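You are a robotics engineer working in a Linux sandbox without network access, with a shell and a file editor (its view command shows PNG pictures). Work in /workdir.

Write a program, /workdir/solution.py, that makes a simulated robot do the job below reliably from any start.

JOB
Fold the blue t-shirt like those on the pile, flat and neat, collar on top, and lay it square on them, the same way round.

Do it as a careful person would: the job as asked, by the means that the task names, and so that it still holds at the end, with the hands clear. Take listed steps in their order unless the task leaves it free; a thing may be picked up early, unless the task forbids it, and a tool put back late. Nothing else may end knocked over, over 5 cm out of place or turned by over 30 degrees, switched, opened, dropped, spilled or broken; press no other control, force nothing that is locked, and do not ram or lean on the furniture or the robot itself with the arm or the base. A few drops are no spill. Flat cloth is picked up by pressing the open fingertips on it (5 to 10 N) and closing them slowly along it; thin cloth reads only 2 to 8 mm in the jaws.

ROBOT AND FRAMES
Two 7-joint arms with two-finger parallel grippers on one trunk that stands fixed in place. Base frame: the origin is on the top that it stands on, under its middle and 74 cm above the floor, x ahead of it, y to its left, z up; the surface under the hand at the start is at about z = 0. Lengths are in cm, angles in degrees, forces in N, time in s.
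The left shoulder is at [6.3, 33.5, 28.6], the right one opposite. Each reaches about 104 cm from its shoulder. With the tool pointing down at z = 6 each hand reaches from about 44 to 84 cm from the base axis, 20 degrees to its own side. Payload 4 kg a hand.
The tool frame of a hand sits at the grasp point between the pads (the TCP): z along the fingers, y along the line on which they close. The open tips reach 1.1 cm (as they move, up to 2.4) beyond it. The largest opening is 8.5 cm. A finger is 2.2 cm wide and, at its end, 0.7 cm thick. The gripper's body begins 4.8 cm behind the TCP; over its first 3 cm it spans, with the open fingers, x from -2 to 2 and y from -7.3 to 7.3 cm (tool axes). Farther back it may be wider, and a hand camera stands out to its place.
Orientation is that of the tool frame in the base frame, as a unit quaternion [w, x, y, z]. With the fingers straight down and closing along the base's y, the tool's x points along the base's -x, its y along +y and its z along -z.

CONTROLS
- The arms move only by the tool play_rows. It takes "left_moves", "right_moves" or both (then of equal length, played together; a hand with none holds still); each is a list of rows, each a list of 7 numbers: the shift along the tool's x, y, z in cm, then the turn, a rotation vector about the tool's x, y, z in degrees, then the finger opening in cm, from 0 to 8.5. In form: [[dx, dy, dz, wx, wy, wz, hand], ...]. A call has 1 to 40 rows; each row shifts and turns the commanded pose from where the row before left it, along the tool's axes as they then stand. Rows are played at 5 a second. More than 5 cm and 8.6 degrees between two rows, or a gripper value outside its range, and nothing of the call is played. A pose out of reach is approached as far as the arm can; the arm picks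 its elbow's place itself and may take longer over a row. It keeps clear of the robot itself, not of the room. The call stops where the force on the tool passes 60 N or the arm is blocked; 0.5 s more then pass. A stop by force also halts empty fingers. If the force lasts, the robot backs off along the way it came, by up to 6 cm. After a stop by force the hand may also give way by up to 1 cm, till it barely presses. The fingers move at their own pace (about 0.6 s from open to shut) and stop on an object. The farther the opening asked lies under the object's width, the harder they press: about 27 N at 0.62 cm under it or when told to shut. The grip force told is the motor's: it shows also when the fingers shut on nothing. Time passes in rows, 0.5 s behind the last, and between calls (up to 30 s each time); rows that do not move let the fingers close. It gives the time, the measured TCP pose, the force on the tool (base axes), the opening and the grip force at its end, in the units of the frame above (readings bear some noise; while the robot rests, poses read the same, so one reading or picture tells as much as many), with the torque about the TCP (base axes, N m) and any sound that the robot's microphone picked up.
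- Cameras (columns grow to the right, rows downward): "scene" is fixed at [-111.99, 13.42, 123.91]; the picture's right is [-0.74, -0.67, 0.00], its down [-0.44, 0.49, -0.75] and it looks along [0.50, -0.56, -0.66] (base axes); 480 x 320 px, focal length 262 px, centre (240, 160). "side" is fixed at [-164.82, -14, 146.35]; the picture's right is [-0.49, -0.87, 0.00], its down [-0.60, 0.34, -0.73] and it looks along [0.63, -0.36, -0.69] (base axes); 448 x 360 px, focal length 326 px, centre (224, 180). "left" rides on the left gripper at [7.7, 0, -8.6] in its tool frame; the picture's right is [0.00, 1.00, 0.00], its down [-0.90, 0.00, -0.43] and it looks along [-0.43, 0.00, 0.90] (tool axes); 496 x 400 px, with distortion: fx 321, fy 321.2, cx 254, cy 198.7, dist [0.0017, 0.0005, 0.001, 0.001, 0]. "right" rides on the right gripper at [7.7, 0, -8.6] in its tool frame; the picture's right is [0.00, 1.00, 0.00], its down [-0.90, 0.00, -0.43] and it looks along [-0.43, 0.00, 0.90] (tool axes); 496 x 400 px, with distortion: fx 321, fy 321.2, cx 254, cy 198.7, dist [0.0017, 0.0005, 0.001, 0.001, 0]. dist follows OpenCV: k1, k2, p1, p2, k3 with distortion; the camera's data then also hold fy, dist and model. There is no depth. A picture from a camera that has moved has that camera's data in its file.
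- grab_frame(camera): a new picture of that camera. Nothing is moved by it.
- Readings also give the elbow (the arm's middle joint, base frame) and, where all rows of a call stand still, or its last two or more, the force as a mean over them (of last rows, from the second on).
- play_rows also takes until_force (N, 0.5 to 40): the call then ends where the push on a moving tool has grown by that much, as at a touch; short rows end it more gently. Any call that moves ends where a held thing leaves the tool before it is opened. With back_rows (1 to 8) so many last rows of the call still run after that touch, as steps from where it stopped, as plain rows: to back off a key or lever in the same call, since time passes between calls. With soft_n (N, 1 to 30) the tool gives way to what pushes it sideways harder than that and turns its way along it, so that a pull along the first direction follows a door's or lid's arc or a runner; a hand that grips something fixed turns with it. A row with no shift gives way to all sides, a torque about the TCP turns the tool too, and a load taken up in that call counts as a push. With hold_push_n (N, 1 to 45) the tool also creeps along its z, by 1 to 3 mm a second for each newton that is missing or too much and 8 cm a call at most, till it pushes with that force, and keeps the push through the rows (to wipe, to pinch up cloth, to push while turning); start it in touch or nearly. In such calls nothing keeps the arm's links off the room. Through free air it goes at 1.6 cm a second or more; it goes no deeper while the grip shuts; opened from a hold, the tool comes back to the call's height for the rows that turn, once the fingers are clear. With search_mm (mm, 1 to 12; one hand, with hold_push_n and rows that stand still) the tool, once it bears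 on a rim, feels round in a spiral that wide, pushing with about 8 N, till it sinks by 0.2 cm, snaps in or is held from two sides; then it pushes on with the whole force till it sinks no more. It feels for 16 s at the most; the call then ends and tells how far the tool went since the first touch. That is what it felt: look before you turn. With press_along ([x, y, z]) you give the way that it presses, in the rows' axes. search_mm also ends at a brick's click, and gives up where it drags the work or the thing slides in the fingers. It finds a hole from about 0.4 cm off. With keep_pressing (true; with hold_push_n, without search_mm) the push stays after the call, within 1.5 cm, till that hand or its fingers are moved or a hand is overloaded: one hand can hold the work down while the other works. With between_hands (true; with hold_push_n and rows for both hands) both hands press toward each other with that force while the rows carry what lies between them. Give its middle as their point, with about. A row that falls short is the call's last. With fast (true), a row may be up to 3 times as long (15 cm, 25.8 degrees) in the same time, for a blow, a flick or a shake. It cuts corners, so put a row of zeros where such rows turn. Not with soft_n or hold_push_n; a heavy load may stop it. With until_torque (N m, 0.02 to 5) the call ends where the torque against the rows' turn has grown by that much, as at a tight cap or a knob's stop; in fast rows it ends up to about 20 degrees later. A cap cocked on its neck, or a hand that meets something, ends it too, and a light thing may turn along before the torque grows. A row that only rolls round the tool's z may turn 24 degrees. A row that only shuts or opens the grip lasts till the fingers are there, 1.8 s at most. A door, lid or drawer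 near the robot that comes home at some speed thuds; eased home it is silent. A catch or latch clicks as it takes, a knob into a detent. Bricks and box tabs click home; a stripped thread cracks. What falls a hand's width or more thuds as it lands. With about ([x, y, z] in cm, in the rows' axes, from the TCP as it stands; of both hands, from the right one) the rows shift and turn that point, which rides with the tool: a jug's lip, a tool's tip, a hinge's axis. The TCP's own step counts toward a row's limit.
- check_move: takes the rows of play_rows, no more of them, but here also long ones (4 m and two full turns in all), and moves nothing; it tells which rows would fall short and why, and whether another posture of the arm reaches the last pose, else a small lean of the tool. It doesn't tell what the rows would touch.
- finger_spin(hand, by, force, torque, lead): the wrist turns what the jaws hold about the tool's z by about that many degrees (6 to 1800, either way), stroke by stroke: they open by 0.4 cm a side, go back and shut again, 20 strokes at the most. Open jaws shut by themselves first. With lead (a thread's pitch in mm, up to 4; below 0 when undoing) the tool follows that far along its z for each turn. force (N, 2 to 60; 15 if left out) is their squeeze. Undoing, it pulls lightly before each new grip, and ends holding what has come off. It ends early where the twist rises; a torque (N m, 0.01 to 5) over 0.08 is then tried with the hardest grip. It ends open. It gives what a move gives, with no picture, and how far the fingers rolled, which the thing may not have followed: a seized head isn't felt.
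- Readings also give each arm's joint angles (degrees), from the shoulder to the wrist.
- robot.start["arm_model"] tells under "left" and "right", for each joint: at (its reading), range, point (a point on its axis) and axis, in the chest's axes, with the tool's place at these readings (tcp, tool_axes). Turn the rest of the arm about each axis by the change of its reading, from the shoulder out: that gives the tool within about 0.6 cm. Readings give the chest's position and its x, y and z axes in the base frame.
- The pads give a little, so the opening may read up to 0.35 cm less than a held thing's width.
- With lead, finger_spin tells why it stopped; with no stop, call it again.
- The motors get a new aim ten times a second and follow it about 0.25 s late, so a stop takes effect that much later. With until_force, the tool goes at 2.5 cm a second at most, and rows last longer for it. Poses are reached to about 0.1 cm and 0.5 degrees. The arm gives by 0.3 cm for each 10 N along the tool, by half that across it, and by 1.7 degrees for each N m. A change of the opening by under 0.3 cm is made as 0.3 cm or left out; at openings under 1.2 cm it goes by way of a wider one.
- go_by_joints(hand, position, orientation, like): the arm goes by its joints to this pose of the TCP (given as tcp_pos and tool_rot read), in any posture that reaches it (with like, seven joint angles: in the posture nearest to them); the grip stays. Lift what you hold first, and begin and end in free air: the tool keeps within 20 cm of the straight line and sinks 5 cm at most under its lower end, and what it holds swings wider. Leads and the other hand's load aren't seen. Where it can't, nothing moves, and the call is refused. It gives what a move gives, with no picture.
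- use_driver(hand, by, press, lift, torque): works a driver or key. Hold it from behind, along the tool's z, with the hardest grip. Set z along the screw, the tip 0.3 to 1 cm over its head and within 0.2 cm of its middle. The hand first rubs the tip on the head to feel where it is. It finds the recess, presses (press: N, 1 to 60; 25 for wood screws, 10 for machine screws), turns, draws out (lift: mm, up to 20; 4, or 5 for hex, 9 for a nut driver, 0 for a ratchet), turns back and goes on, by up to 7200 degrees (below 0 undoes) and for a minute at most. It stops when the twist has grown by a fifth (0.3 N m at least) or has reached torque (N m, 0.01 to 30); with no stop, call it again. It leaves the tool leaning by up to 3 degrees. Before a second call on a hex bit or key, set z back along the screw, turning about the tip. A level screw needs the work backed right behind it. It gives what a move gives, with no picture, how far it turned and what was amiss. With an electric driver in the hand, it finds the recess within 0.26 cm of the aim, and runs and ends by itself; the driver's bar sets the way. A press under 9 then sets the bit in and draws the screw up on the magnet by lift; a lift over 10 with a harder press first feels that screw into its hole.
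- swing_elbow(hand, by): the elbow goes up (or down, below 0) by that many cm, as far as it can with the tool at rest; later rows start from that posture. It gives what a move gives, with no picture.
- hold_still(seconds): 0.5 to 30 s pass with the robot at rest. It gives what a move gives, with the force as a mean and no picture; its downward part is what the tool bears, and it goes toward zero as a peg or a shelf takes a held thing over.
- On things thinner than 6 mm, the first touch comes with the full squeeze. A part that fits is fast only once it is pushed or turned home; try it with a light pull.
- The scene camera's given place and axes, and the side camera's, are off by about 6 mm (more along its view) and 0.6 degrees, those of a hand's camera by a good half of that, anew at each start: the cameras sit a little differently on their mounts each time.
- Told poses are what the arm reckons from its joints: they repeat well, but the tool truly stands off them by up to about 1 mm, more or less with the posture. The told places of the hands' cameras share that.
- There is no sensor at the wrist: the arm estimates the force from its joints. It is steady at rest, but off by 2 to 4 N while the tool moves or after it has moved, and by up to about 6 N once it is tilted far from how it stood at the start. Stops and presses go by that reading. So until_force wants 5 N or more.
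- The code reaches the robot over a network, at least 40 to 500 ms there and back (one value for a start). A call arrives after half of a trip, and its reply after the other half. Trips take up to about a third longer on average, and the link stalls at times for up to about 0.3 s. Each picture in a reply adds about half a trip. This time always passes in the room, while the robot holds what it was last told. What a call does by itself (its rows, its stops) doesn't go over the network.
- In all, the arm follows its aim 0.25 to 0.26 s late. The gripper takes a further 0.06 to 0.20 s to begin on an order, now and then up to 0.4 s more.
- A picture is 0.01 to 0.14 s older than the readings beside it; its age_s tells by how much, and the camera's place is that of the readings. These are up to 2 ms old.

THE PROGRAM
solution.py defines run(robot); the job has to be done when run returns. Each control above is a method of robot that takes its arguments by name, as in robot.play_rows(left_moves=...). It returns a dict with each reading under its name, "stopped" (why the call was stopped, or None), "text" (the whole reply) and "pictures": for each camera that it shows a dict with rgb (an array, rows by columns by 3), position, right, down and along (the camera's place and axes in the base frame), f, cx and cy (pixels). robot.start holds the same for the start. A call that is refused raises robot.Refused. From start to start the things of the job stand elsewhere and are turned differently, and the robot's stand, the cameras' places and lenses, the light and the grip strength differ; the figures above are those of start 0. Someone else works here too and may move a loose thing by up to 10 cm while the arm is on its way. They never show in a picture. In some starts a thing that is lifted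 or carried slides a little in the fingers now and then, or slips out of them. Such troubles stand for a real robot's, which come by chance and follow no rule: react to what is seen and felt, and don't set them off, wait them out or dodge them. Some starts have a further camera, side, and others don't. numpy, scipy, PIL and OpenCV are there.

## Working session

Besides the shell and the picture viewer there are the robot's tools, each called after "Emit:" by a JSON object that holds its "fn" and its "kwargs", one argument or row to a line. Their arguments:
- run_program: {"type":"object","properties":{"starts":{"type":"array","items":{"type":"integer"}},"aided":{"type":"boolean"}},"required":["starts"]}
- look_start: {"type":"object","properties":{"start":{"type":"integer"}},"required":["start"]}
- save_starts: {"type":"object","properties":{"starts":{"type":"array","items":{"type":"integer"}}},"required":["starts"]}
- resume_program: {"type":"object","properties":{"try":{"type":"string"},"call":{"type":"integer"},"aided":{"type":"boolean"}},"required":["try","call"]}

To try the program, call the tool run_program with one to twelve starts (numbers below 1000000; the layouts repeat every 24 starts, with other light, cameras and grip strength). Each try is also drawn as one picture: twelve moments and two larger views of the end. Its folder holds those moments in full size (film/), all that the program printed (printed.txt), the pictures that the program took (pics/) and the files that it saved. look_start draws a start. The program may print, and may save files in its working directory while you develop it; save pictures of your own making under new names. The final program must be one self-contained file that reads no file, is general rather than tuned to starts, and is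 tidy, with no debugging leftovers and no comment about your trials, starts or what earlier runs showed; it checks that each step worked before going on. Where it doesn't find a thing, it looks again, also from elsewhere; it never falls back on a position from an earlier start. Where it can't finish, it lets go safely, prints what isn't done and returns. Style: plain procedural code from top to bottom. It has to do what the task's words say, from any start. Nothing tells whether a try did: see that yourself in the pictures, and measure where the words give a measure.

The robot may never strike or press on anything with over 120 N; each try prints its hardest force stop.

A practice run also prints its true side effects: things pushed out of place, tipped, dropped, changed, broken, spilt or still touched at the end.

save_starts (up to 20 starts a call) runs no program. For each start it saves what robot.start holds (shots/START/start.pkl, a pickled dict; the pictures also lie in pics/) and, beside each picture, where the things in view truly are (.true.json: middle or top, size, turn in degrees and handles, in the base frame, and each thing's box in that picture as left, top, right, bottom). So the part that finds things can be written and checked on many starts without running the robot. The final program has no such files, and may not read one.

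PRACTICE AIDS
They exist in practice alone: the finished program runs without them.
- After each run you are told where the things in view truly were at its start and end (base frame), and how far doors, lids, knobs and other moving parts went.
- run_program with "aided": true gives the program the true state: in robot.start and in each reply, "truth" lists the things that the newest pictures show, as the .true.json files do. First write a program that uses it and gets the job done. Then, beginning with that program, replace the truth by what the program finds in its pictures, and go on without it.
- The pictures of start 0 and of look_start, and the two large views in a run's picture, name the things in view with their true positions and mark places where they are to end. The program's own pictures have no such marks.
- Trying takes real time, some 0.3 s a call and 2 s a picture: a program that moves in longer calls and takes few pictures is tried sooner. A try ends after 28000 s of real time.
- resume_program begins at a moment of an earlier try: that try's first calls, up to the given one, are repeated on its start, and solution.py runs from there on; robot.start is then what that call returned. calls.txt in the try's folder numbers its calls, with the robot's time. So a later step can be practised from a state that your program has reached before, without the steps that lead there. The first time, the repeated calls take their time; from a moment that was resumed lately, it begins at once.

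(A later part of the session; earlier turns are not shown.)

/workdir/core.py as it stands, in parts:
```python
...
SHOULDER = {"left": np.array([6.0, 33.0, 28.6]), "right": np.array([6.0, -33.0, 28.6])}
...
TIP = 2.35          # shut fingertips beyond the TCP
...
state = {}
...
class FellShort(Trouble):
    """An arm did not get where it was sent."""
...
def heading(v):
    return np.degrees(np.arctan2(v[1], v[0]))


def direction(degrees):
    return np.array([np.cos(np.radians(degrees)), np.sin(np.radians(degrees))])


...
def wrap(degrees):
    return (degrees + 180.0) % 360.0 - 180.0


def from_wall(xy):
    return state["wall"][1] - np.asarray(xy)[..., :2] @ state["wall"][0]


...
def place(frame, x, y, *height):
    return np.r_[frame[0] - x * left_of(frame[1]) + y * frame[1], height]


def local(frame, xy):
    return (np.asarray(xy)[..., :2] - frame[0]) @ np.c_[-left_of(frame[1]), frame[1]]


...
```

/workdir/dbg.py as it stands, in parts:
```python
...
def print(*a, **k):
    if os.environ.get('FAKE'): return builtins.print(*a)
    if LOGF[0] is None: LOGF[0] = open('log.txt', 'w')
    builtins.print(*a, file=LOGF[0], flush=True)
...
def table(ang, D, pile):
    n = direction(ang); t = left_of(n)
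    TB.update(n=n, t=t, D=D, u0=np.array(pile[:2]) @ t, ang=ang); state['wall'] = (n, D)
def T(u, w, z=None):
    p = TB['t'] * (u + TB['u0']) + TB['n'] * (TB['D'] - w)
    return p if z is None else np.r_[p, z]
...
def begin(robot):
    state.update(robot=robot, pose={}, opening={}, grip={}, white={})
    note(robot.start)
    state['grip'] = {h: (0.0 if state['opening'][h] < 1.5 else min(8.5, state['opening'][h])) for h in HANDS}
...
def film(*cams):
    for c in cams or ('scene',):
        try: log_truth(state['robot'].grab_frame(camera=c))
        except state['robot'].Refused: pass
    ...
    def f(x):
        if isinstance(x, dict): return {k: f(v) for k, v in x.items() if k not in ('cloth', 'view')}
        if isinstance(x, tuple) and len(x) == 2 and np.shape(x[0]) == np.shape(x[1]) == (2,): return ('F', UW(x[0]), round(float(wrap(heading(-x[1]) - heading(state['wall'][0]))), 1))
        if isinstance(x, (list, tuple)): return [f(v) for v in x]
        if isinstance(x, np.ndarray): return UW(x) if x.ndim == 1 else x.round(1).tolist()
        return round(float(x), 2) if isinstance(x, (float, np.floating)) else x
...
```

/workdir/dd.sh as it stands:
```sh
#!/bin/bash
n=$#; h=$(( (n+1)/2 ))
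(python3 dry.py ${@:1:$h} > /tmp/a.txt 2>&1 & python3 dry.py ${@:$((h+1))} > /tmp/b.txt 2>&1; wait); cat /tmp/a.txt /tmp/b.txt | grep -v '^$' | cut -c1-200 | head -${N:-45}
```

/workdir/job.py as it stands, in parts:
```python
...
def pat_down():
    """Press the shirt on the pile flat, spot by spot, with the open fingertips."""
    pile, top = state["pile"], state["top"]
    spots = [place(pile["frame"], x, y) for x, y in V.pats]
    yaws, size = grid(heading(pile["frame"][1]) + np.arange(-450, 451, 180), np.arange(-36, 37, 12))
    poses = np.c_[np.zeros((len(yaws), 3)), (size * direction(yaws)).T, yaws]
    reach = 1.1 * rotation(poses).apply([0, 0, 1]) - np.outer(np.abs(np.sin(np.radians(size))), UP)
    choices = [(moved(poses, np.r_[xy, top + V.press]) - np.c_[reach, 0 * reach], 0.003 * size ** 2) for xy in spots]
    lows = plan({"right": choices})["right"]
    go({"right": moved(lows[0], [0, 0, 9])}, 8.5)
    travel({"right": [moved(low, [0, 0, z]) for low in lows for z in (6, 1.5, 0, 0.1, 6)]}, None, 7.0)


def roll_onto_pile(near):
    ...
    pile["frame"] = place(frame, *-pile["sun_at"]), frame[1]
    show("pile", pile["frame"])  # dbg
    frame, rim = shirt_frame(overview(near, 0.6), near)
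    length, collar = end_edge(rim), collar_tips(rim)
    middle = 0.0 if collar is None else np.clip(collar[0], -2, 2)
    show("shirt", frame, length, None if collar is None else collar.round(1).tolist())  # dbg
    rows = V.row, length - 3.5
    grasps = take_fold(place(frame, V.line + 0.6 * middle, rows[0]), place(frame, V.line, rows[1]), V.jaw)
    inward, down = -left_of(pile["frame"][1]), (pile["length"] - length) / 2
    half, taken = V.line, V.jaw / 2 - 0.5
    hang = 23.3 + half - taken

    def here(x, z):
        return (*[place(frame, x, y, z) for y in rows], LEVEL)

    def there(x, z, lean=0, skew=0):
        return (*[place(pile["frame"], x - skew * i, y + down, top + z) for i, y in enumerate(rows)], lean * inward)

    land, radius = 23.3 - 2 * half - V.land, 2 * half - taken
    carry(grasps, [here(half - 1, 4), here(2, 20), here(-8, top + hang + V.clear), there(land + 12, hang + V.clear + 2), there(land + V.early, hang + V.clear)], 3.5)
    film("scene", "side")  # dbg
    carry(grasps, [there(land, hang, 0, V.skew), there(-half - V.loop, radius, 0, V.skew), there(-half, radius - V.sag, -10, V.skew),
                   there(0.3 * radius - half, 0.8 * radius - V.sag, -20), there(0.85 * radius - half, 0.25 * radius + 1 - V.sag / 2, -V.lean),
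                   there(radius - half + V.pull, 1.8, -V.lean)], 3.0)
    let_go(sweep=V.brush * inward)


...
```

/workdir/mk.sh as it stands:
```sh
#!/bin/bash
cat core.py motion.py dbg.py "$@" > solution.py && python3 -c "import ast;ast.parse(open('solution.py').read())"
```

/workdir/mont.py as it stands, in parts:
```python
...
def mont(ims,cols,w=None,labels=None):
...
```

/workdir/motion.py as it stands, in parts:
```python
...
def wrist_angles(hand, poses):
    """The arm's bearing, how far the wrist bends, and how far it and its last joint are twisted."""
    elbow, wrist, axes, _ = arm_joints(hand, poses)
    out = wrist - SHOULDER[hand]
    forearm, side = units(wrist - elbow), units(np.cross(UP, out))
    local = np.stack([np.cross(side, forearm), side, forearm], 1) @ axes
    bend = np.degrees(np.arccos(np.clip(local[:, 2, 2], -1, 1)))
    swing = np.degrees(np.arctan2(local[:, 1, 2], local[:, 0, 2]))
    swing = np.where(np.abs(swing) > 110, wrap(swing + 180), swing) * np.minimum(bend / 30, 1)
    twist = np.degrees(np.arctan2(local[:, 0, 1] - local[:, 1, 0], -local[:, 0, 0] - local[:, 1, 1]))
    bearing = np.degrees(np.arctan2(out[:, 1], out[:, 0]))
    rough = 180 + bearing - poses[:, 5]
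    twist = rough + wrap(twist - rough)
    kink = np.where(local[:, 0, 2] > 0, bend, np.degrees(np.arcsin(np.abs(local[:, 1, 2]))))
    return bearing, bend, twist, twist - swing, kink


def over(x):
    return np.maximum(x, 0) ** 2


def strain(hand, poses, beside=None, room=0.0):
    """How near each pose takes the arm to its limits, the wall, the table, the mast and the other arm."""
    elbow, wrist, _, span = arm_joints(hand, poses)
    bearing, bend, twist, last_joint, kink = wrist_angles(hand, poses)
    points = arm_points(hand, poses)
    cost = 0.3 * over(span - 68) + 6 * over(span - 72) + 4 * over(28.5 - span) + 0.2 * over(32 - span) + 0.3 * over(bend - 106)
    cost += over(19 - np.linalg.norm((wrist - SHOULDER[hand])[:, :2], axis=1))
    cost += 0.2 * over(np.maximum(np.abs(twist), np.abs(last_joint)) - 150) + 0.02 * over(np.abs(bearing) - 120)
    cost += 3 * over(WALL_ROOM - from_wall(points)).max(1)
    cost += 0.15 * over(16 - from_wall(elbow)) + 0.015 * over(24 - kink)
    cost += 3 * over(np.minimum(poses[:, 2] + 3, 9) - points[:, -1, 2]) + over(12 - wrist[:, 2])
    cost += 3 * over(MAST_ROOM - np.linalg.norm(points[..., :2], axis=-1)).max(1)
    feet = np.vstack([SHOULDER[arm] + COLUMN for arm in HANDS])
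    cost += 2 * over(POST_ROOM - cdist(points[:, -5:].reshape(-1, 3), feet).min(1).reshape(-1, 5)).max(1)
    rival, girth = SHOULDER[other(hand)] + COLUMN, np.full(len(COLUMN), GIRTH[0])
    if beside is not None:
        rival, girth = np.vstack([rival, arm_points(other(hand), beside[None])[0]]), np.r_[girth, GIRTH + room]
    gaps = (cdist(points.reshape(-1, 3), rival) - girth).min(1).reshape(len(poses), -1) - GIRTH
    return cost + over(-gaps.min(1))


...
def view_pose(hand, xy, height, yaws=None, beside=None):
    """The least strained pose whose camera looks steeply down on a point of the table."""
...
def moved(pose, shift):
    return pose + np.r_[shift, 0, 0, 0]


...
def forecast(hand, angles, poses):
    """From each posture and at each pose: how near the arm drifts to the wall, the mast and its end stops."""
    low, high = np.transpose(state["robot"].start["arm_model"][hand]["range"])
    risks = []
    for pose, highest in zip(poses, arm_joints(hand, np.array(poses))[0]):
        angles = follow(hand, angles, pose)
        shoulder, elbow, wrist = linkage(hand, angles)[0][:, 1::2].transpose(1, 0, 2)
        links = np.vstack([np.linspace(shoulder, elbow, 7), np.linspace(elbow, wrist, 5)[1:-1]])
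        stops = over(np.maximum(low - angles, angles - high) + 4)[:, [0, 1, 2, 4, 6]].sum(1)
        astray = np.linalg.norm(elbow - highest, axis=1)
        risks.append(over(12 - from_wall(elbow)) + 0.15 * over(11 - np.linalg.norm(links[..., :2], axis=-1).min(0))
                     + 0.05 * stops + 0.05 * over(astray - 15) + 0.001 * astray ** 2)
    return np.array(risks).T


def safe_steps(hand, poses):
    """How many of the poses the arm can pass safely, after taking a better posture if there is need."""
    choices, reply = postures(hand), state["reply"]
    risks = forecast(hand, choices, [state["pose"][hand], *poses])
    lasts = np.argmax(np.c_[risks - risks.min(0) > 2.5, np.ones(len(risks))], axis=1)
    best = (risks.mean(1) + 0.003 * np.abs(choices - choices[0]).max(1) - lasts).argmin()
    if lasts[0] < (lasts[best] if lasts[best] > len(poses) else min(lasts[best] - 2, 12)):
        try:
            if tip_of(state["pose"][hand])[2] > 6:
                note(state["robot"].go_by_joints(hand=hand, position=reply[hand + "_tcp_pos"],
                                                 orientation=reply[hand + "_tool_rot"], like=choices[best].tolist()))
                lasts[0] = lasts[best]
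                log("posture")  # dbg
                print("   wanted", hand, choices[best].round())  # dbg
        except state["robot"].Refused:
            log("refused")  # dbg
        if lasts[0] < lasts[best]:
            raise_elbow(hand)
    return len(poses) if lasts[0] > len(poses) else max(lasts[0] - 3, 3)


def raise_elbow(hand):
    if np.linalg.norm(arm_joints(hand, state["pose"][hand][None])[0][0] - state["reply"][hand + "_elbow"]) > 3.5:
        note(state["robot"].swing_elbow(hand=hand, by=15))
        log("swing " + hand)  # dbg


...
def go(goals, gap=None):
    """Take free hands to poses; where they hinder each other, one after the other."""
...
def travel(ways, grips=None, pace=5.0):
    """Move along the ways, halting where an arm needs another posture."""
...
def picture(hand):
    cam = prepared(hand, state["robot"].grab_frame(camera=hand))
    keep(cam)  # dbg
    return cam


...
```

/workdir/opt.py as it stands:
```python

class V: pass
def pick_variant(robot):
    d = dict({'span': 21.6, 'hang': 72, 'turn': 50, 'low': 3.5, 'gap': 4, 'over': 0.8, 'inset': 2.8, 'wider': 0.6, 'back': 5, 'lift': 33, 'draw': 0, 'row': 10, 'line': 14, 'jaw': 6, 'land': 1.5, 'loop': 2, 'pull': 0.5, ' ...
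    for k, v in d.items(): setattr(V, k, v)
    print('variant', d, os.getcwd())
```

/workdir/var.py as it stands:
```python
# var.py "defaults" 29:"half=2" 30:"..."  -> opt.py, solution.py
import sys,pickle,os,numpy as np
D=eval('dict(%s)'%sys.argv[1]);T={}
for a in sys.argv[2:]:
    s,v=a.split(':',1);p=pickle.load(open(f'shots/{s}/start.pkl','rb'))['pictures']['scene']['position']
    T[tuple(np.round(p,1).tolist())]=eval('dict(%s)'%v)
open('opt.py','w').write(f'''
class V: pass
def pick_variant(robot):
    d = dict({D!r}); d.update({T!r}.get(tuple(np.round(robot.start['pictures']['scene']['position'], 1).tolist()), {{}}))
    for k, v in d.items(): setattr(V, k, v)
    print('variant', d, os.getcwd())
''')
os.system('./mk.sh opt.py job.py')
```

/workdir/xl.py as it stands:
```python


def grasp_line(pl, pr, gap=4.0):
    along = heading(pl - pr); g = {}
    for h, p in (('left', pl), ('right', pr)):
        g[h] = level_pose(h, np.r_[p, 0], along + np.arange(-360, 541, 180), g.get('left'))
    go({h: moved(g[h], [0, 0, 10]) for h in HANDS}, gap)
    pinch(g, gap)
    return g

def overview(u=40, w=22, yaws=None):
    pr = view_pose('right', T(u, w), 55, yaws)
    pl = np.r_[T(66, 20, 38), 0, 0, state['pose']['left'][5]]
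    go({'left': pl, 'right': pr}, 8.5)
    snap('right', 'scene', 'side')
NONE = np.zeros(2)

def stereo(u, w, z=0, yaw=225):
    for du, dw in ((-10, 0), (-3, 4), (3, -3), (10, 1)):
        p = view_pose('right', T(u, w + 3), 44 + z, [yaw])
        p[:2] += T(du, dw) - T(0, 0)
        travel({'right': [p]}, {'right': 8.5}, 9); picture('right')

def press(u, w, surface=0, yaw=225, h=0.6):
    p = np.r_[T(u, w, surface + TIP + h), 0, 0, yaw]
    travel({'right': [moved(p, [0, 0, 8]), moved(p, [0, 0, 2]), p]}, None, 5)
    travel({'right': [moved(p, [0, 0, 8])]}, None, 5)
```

```bash
cd /workdir; cat hmap.py; grep -n -A14 "def stereo" xl.py; tail -32 runs/031_start12/calls.txt | cut -c1-110; python3 - <<'E'
import json
t=json.load(open('shots/0/pics/000_scene.true.json'))['things']
for x in t: print({k:v for k,v in x.items() if k!='box'})
E
```

```text
# hmap.py RUN u0 u1 w0 w1 zbase groups(comma lists of picture numbers)
import sys,glob
from util import *
run=sorted(glob.glob(f'runs/{sys.argv[1]}*'))[-1];s=int(run.split('start')[1]);u0,u1,w0,w1,zb=map(float,sys.argv[2:7])
k=8;out=[]
for grp in sys.argv[7:]:
    cams=[loadpic(glob.glob(f'{run}/pics/{int(n):03d}_*.png')[0]) for n in grp.split(',')]
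    zs=np.arange(zb-0.5,zb+8,0.2);vol=[];rgbs=[]
    for z in zs:
        ims=[tortho(c,s,z,u0,u1,w0,w1,k,False).astype(np.float32) for c in cams]
        g=[np.log(i.sum(2)+20) for i in ims];g=[cv2.GaussianBlur(a,(0,0),1.2)-cv2.GaussianBlur(a,(0,0),10) for a in g]
        g=[a/np.sqrt(cv2.GaussianBlur(a*a,(0,0),6)+1e-4) for a in g]
        vol.append(cv2.GaussianBlur(np.var(g,0),(0,0),7));rgbs.append(np.median(ims,0))
    vol=np.array(vol);i=vol.argmin(0);h=cv2.medianBlur(zs[i].astype(np.float32),5)-zb
    rgb=np.take_along_axis(np.array(rgbs),i[None,...,None],0)[0].astype(np.uint8)
    blue=(rgb[...,0].astype(int)-rgb[...,2]>15)
    col=cv2.applyColorMap(np.clip(h/7*255,0,255).astype(np.uint8),cv2.COLORMAP_TURBO);col[~blue]//=4
    for y in range(16,h.shape[0],28):
        for x in range(14,h.shape[1],32):
            if blue[y,x]: cv2.putText(col,f'{h[y,x]:.1f}',(x-12,y+4),0,.38,(0,0,0))
    print(np.percentile(h[blue],[5,25,50,75,95]).round(1));out+=[rgb,col]
cv2.imwrite('v/a.png',mont(out,4))
18:def stereo(u, w, z=0, yaw=225):
19-    for du, dw in ((-10, 0), (-3, 4), (3, -3), (10, 1)):
20-        p = view_pose('right', T(u, w + 3), 44 + z, [yaw])
21-        p[:2] += T(du, dw) - T(0, 0)
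22-        travel({'right': [p]}, {'right': 8.5}, 9); picture('right')
23-
24-def press(u, w, surface=0, yaw=225, h=0.6):
25-    p = np.r_[T(u, w, surface + TIP + h), 0, 0, yaw]
26-    travel({'right': [moved(p, [0, 0, 8]), moved(p, [0, 0, 2]), p]}, None, 5)
27-    travel({'right': [moved(p, [0, 0, 8])]}, None, 5)
44 102.9 s grab_frame
45 106.1 s play_rows
46 108.6 s play_rows
47 108.7 s grab_frame
48 112.8 s play_rows
49 114.9 s swing_elbow
50 116.2 s swing_elbow
51 119.2 s play_rows
52 120.4 s hold_still
53 128.4 s play_rows
54 128.6 s grab_frame
55 128.8 s grab_frame
56 135.9 s play_rows
57 139.2 s play_rows
58 142.7 s play_rows
59 144.4 s play_rows
60 144.5 s grab_frame
61 144.8 s grab_frame
62 145.0 s grab_frame
63 147.2 s play_rows
64 150.0 s go_by_joints
65 158.7 s play_rows
66 161.5 s play_rows
67 162.8 s play_rows
68 164.1 s play_rows
69 167.2 s play_rows
70 169.2 s play_rows
71 170.4 s play_rows
72 171.7 s play_rows
73 174.0 s play_rows
74 174.2 s grab_frame
75 174.4 s grab_frame
{'name': 'blue t-shirt', 'centre': [32.8, -20.2, 3.3], 'corners': [[15.0, -38.8, 1.8], [40.0, -40.8, 0.2], [43.3, -13.4, 5.5], [12.1, -16.6, 0.2]], 'top_z': 13.2, 'own_corners': [[40.0, -40.8, 0.2], [12.1, -16.6, 0.2], [34.7, -7.3, 0.1], [42.3, -17.0, 0.1]], 'lies_open': 0.25, 'neck': [35.7, -17.9, 7.3]}
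{'name': 'folded blue t-shirt', 'centre': [53.4, -58.2, 2.9], 'size': [28.6, 37.2, 2.0], 'yaw': -44.0, 'tilt': 0, 'foot_top_z': [2.0, 3.9]}
{'name': 'folded blue t-shirt', 'centre': [54.3, -56.6, 0.9], 'size': [28.6, 37.2, 2.0], 'yaw': -46.0, 'tilt': 0, 'foot_top_z': [-0.4, 2.2]}
```

```bash
cd /workdir; cat > e32.py <<'E'

def stereo(u, w, z=0, yaw=225):
    for du, dw in ((-10, 0), (-3, 4), (3, -3), (10, 1)):
        p = view_pose('right', T(u, w + 1), 48 + z, [yaw])
        p[:2] += T(du, dw) - T(0, 0)
        travel({'right': [p]}, {'right': 8.5}, 9); picture('right')
    film()

def pats(frame, spots, press, gap=8.5, top=3.9, up=5.5):
    end = TIP - 0.07 * (gap / 2) ** 2
    yaw = heading(frame[1])
    yaw = state['pose']['right'][5] + wrap(yaw - state['pose']['right'][5])
    lows = [np.r_[place(frame, x, y), top + press + end, 0, 0, yaw] for x, y in spots]
    go({'right': moved(lows[0], [0, 0, 9])}, gap)
    travel({"right": [moved(low, [0, 0, z]) for low in lows for z in (up, 1.5, 0, 0.1, 0.05, up)]}, None, 7.0)

@guarded
def run(robot):
    begin(robot); table(45, 45, [53.4, -58.2])
    frame = T(15.0, 30.6), direction(225 + 2.5)
    stereo(14, 48, 5)
    pats(frame, [(-11.5, 10.5), (-11.5, 27.5), (-4, 29), (-4, 13), (4, 13), (4, 29), (11.5, 27.5), (11.5, 10.5)], 1.1)
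    stereo(14, 48, 5)
    pats(frame, [(-10, 30), (-11, 26), (-12, 13), (-12.5, 9), (12, 9), (12, 13), (12, 26), (12, 30), (6, 30), (-5, 30)], 0.5)
    stereo(14, 48, 5)
E
./mk.sh e32.py
```

```text
(no output)
```

Emit:
{"fn": "resume_program", "kwargs": {
  "try": "031_start12",
  "call": 62,
  "aided": true
}}

```text
start 12: the program ran to its end; ended at 199 s after 33 calls; force stops 0; side effects: uniform was pushed out of place; picture: runs/032_start12/film.png
truly, at the start (base frame, cm): blue t-shirt middle [32.8, -20.7, 3.3], its own corners (two of the hem, then the upper outer ends) [[39.4, -41.4, 0.2], [12.3, -16.4, 0.2], [35.1, -7.8, 0.1], [42.4, -17.7, 0.1]], the middle of its top edge [35.8, -18.4, 7.3], 25% lying open; folded blue t-shirt middle [53.4, -58.2, 2.9], turned -44.0 degrees; folded blue t-shirt middle [54.3, -56.6, 0.9], turned -46.0 degrees
truly, at the end (base frame, cm): blue t-shirt middle [41.8, -50.1, 5.1], its own corners (two of the hem, then the upper outer ends) [[47.4, -34.8, 4.1], [51.6, -42.1, 4.1], [44.4, -42.5, 4.0], [46.5, -50.1, 5.5]], the middle of its top edge [53.5, -37.5, 4.1], 28% lying open; folded blue t-shirt middle [43.1, -48.4, 2.9], turned -42.0 degrees; folded blue t-shirt middle [44.3, -47.6, 0.9], turned -44.0 degrees
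```

```bash
cd /workdir; ls runs/032_start12/pics | tr '\n' ' '; grep own runs/032_start12/log.txt
```

```text
082_side.json 082_side.png 084_right.json 084_right.png 086_right.json 086_right.png 088_right.json 088_right.png 090_right.json 090_right.png 091_scene.json 091_scene.png 097_right.json 097_right.png 099_right.json 099_right.png 102_right.json 102_right.png 104_right.json 104_right.png 105_scene.json 105_scene.png 111_right.json 111_right.png 113_right.json 113_right.png 116_right.json 116_right.png 118_right.json 118_right.png 119_scene.json 119_scene.png    own [[20.7, 36.0, 4.1], [12.7, 38.3, 4.1], [17.5, 43.7, 4.0], [10.5, 47.4, 5.5]] neck [14.6, 33.8, 4.1] open 0.27 top 9.7
   own [[20.7, 36.0, 4.1], [12.7, 38.3, 4.1], [17.5, 43.7, 4.0], [10.5, 47.5, 5.5]] neck [14.6, 33.8, 4.1] open 0.27 top 9.4
   own [[20.8, 36.1, 4.1], [12.7, 38.3, 4.1], [17.5, 43.7, 4.0], [10.6, 47.5, 5.5]] neck [14.6, 33.7, 4.1] open 0.28 top 9.1
```

```bash
cd /workdir; python3 hmap.py 032 -3 33 26 72 3.9 84,86,88,90 97,99,102,104 111,113,116,118
```

```text
[0.3 2.1 2.5 3.1 4.5]
[0.5 1.9 2.5 2.9 3.9]
[0.3 1.9 2.3 2.9 3.5]
```

View /workdir/v/a.png

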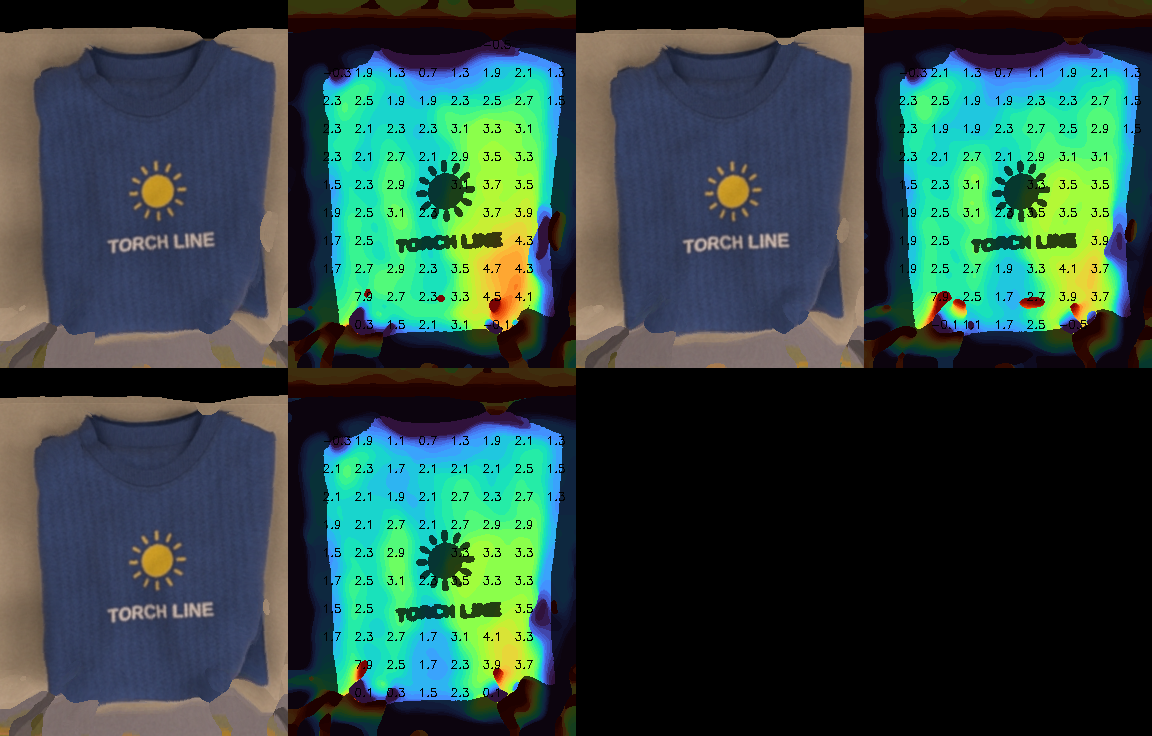

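```bash
cd /workdir; python3 - <<'E'
s=open('e32.py').read()
s=s[:s.index('@guarded')]+'''
def peek(u, w, yaw=225):
    # low look from the front right
    p = np.r_[T(u - 7, w + 15, 13), 25 * direction(yaw + 180 + 25), yaw + 25 + 180 - 360]
    go({'right': p}, 8.5); picture('right')
def over_view():
    go({'right': view_pose('right', T(14, 48), 50, [225])}, 8.5); picture('right'); film()
def stroke(frame, pts, gap=0.0, top=3.9, yawoff=0, pace=2.0):
    end = TIP - 0.07 * (gap / 2) ** 2
    yaw = heading(frame[1]) + yawoff
    ps = [np.r_[place(frame, x, y), top + z + end, 0, 0, yaw] for x, y, z in pts]
    go({'right': moved(ps[0], [0, 0, 4])}, gap)
    travel({'right': ps + [moved(ps[-1], [0, 0, 7])]}, None, pace)
'''
open('xp.py','w').write(s)
open('e32.py','w').write('''
@guarded
def run(robot):
    begin(robot); table(45, 45, [53.4, -58.2])
    frame = T(15.0, 30.6), direction(225 + 2.5)
    peek(6, 66)
    stroke(frame, [(-8.5, 35.5, 6), (-8.5, 35.5, 0.6), (-8.5, 35.5, 0.55)])
    peek(6, 66); over_view()
    stroke(frame, [(-5, 35, 6), (-5, 35, 1.4), (-14, 35.5, 1.2)], yawoff=90)
    peek(6, 66); over_view()
''')
E
./mk.sh xp.py e32.py
```

```text
(no output)
```

Emit:
{"fn": "resume_program", "kwargs": {
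  "try": "031_start12",
  "call": 62,
  "aided": true
}}

```text
start 12: the program ran to its end; ended at 149 s after 2 calls; force stops 0; side effects: uniform was pushed out of place; picture: runs/033_start12/film.png
truly, at the start (base frame, cm): blue t-shirt middle [32.8, -20.7, 3.3], its own corners (two of the hem, then the upper outer ends) [[39.4, -41.4, 0.2], [12.3, -16.4, 0.2], [35.1, -7.8, 0.1], [42.4, -17.7, 0.1]], the middle of its top edge [35.8, -18.4, 7.3], 25% lying open; folded blue t-shirt middle [53.4, -58.2, 2.9], turned -44.0 degrees; folded blue t-shirt middle [54.3, -56.6, 0.9], turned -46.0 degrees
truly, at the end (base frame, cm): blue t-shirt middle [41.8, -50.1, 5.3], its own corners (two of the hem, then the upper outer ends) [[47.5, -34.8, 4.1], [51.6, -42.1, 4.1], [44.4, -42.5, 4.0], [46.7, -50.1, 5.5]], the middle of its top edge [53.4, -37.5, 4.1], 27% lying open; folded blue t-shirt middle [43.1, -48.4, 2.9], turned -42.0 degrees; folded blue t-shirt middle [44.3, -47.6, 0.9], turned -44.0 degrees
EXC Trouble("a place is out of the arms' reach")
```

```bash
cd /workdir; cat > rp.py <<'E'
# rp.py RUN cols scale kind: raw pictures of a run
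import sys,glob;from util import *
run=sorted(glob.glob(f'runs/{sys.argv[1]}*'))[-1];fs=sorted(glob.glob(f'{run}/pics/*_{sys.argv[4] if len(sys.argv)>4 else "right"}.png'));k=float(sys.argv[3])
cv2.imwrite('v/a.png',mont([cv2.resize(cv2.imread(f),None,fx=k,fy=k,interpolation=cv2.INTER_AREA) for f in fs],int(sys.argv[2]),None,[f[-13:-10] for f in fs]))
E
python3 rp.py 033 3 0.85; grep -E "own|Trouble" runs/033_start12/log.txt
```

```text
    raise Trouble("a place is out of the arms' reach")
<run_path>.Trouble: a place is out of the arms' reach
```

View /workdir/v/a.png

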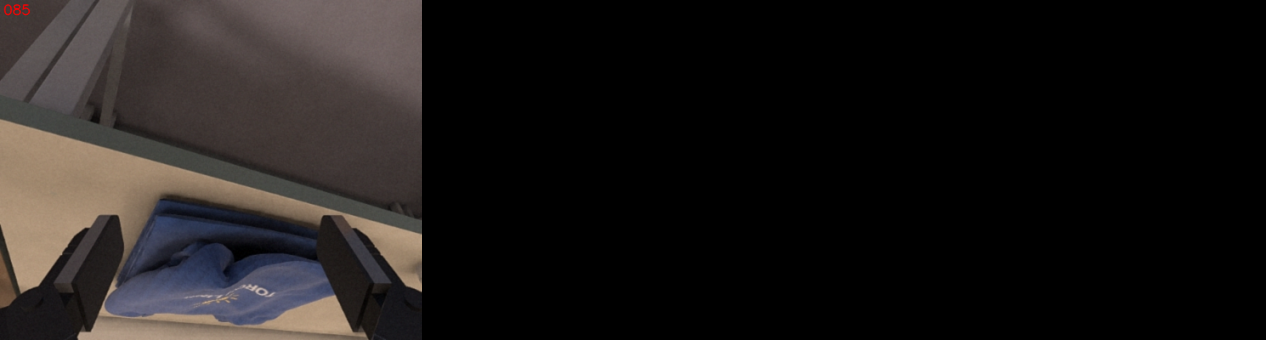

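```bash
cd /workdir; sed -i 's/yaw = heading(frame\[1\]) + yawoff/yaw = heading(frame[1]) % 360 + yawoff/' xp.py; sed -i 's/T(u - 7, w + 15, 13), 25 \* direction/T(u - 6, w + 10, 9), 45 * direction/' xp.py; sed -i 's/yawoff=90/yawoff=-90/' e32.py; ./mk.sh xp.py e32.py; sed -i 's/cv2.resize(cv2.imread(f),/cv2.resize((lambda i:i[::-1,::-1] if json.load(open(f[:-4]+".json"))["down"][2]>0 else i)(cv2.imread(f)),/' rp.py
```

```text
(no output)
```

Emit:
{"fn": "resume_program", "kwargs": {
  "try": "031_start12",
  "call": 62,
  "aided": true
}}

```text
start 12: the program ran to its end; ended at 181 s after 16 calls; force stops 0; side effects: uniform was pushed out of place; picture: runs/034_start12/film.png
truly, at the start (base frame, cm): blue t-shirt middle [32.8, -20.7, 3.3], its own corners (two of the hem, then the upper outer ends) [[39.4, -41.4, 0.2], [12.3, -16.4, 0.2], [35.1, -7.8, 0.1], [42.4, -17.7, 0.1]], the middle of its top edge [35.8, -18.4, 7.3], 25% lying open; folded blue t-shirt middle [53.4, -58.2, 2.9], turned -44.0 degrees; folded blue t-shirt middle [54.3, -56.6, 0.9], turned -46.0 degrees
truly, at the end (base frame, cm): blue t-shirt middle [43.2, -52.2, 5.2], its own corners (two of the hem, then the upper outer ends) [[46.8, -35.5, 4.1], [51.6, -42.2, 4.1], [44.3, -42.6, 4.0], [46.9, -50.5, 5.5]], the middle of its top edge [53.2, -38.8, 4.1], 27% lying open; folded blue t-shirt middle [43.1, -48.4, 2.9], turned -42.0 degrees; folded blue t-shirt middle [44.3, -47.6, 0.9], turned -44.0 degrees
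```

```bash
cd /workdir; python3 rp.py 034 3 0.85; grep -E "own|Trouble" runs/034_start12/log.txt
```

```text
   own [[20.7, 36.0, 4.1], [12.7, 38.3, 4.1], [17.5, 43.7, 4.0], [10.5, 47.4, 5.5]] neck [14.5, 33.8, 4.1] open 0.27 top 8.1
   own [[20.7, 37.0, 4.1], [12.6, 38.4, 4.1], [17.5, 43.8, 4.0], [10.0, 47.5, 5.5]] neck [13.9, 34.8, 4.1] open 0.27 top 8.5
```

View /workdir/v/a.png

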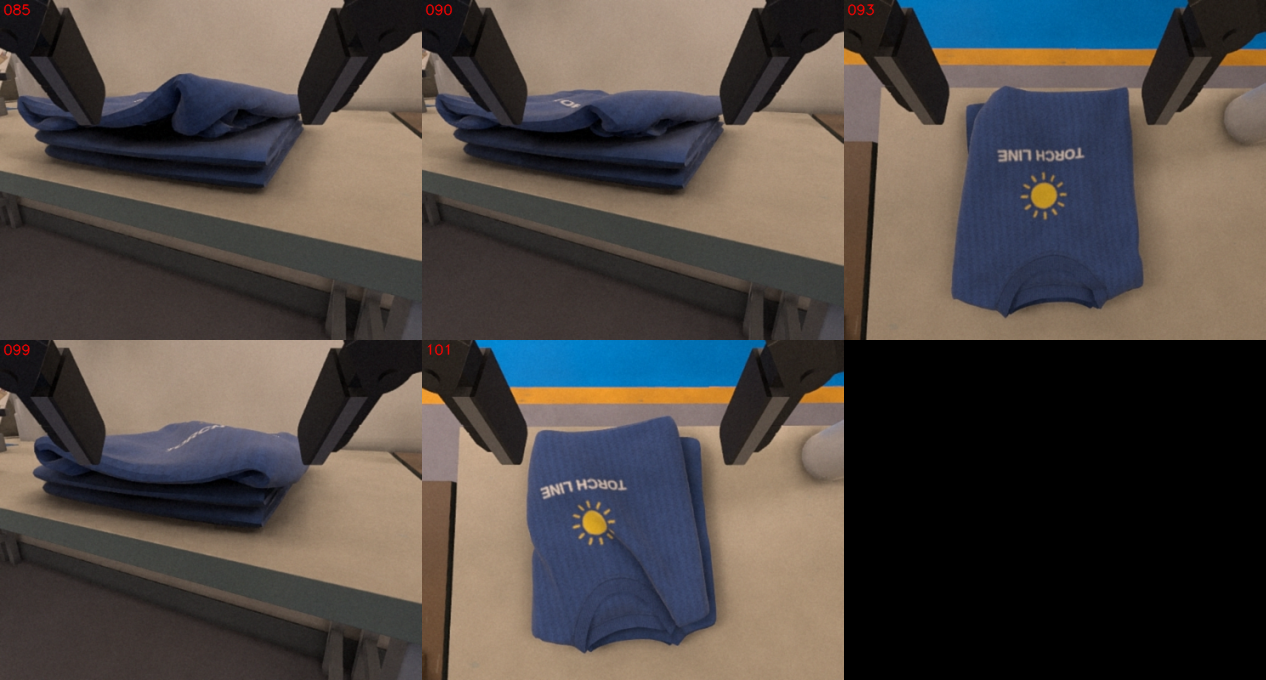

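```bash
cd /workdir
python3 - <<'E'
s=open('motion.py').read()
s=s.replace('''    kink = np.where(local[:, 0, 2] > 0, bend, np.degrees(np.arcsin(np.abs(local[:, 1, 2]))))
''','''    kink = np.where(local[:, 0, 2] > 0, bend, np.degrees(np.arcsin(np.abs(local[:, 1, 2]))) / 2)
''')
s=s.replace('''    cost += 0.15 * over(16 - from_wall(elbow)) + 0.015 * over(24 - kink)
''','''    swing_room = from_wall((SHOULDER[hand] + wrist) / 2) - np.sqrt(np.maximum(37 ** 2 - (span / 2) ** 2, 0))
    cost += 0.15 * over(16 - from_wall(elbow)) + np.where(swing_room < 10, 0.05 * over(32 - kink), 0.015 * over(24 - kink))
''')
s=s.replace('''    risks = []
    for pose, highest''','''    risks, rooms = [], []
    for pose, highest''')
s=s.replace('''    return np.array(risks).T
''','''        rooms.append(from_wall(elbow))
    return np.array(risks).T, np.array(rooms).T
''')
s=s.replace('''    risks = forecast(hand, choices, [state["pose"][hand], *poses])
''','''    risks = forecast(hand, choices, [state["pose"][hand], *poses])[0]
''')
s=s.replace('''    return len(poses) if lasts[0] > len(poses) else max(lasts[0] - 3, 3)
''','''    poses = poses if lasts[0] > len(poses) else poses[:max(lasts[0] - 3, 3)]
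    if steps_off_wall(hand, poses) < len(poses):
        raise_elbow(hand)
    clear = steps_off_wall(hand, poses)
    if clear == 0:
        raise FellShort("an elbow would meet the wall")
    return clear if clear == len(poses) else max(clear - 2, 1)


def steps_off_wall(hand, poses):
    rooms = forecast(hand, np.array([state["reply"][hand + "_joint angles"]], float), poses)[1][0]
    return int(np.argmax(np.r_[rooms < 9, True]))
''')
open('motion.py','w').write(s)
s=open('job.py').read()
s=s.replace('''        return (*[place(pile["frame"], x - skew * i, y + down, top + z) for i, y in enumerate(rows)], lean * inward)
''','''        far = rows[0] + np.sqrt((rows[1] - rows[0]) ** 2 - skew ** 2)
        return place(pile["frame"], x, rows[0] + down, top + z), place(pile["frame"], x - skew, far + down, top + z), lean * inward
''')
s=s.replace('(pile["length"] - length) / 2\n','(pile["length"] - length) / 2 - 0.7\n')
s=s.replace('there(land + V.early, hang + V.clear)], 3.5)','there(land + V.early, hang + V.clear, 0, V.skew / 2)], 3.5)')
s=s.replace('there(-half - V.loop, radius, 0, V.skew), there(-half, radius - V.sag, -10, V.skew),','there(-half - V.loop, radius, 0, V.skew2), there(-half, radius - V.sag, -10, V.skew2),')
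s=s.replace('there(0.3 * radius - half, 0.8 * radius - V.sag, -20),','there(0.3 * radius - half, 0.8 * radius - V.sag, -20, V.skew2 / 2),')
s=s.replace('reach = 1.1 * rotation','reach = 2.07 * rotation')
s=s.replace('go({"right": moved(lows[0], [0, 0, 9])}, 8.5)','go({"right": moved(lows[0], [0, 0, 9])}, 4.0)')
open('job.py','w').write(s)
E
cat > go.sh <<'E'
P="[(-8.5,32),(-11.5,32),(-11.5,22),(-11.5,11),(11.5,11),(11.5,22),(11.5,32)]"
D="span=21.6,hang=72,turn=50,low=3.5,gap=4,over=0.8,inset=2.8,wider=0.6,back=5,lift=33,draw=0,row=10,line=14,jaw=6,land=1,loop=2,pull=0.5,lean=25,brush=0,clear=6,early=3,sag=1,skew=4,skew2=4,press=0.7,pats=$P"
python3 var.py "$D" "$@"
E
bash go.sh 0:"skew=4,skew2=4" 2:"skew=5.5,skew2=5.5" 6:"skew=2.5,skew2=7" 11:"skew=4.5,skew2=7" 12:"skew=0.5,skew2=5" 13:"skew=7,skew2=4" 14:"skew=5.5,skew2=5.5" 16:"skew=2.5,skew2=7" 18:"skew=4.5,skew2=7" 19:"skew=0.5,skew2=5" 3:"skew=7,skew2=4"  15:"skew=2.5,skew2=4"; N=70 ./dd.sh 0 2 3 8 15 17 6 13 11 12 16 18
```

```text
===== 0 B
* shift 14.0 * wait 15 * centre 45.0 
 sim t 159 postures 3 cpu 16
===== 2 B
* shift 19.0 * wait 15 * centre 49.0 
 sim t 151 postures 1 cpu 13
===== 3 A
* shift 12.0 * wait 30 * centre 57.0 
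   !! push_pile>go {'rwall': 0.9} 
   !! push_pile {'rwall': 0.9} 
 sim t 187 postures 4 cpu 13
===== 8 A
* shift 12.0 * wait 45 * centre 57.0 
   !! push_pile>go {'rwall': 0.9} 
   !! push_pile {'rwall': 0.9} 
 sim t 181 postures 3 cpu 13
===== 15 A
* shift 12.0 * wait 30 * centre 57.0 
   !! spread_out>carry {'rmiss': 0.3} 
   !! push_pile>go {'rwall': 0.9} 
   !! push_pile {'rwall': 0.9} 
 sim t 178 postures 2 cpu 13
===== 17 A
* shift 12.0 * wait 30 * centre 56.0 
   !! push_pile>go {'rwall': 0.9} 
   !! push_pile {'rwall': 0.9} 
 sim t 190 postures 4 cpu 13
===== 6 B
* shift 14.0 * wait 15 * centre 46.0 
 sim t 151 postures 2 cpu 16
===== 13 B
* shift 13.0 * wait 30 * centre 45.0 
 sim t 151 postures 2 cpu 14
===== 11 B
* shift 13.0 * wait 30 * centre 45.0 
 sim t 160 postures 2 cpu 13
===== 12 B
* shift 14.0 * wait 30 * centre 45.0 
 sim t 150 postures 2 cpu 12
===== 16 B
* shift 13.0 * wait 30 * centre 45.0 
 sim t 159 postures 2 cpu 12
===== 18 B
* shift 13.0 * wait 30 * centre 44.0 
   !! fold_hem_under>take_fold>pinch {'rq3': 4.1} 
   !! fold_hem_under>carry {'rq3': 4.0} 
 sim t 154 postures 3 cpu 12
```

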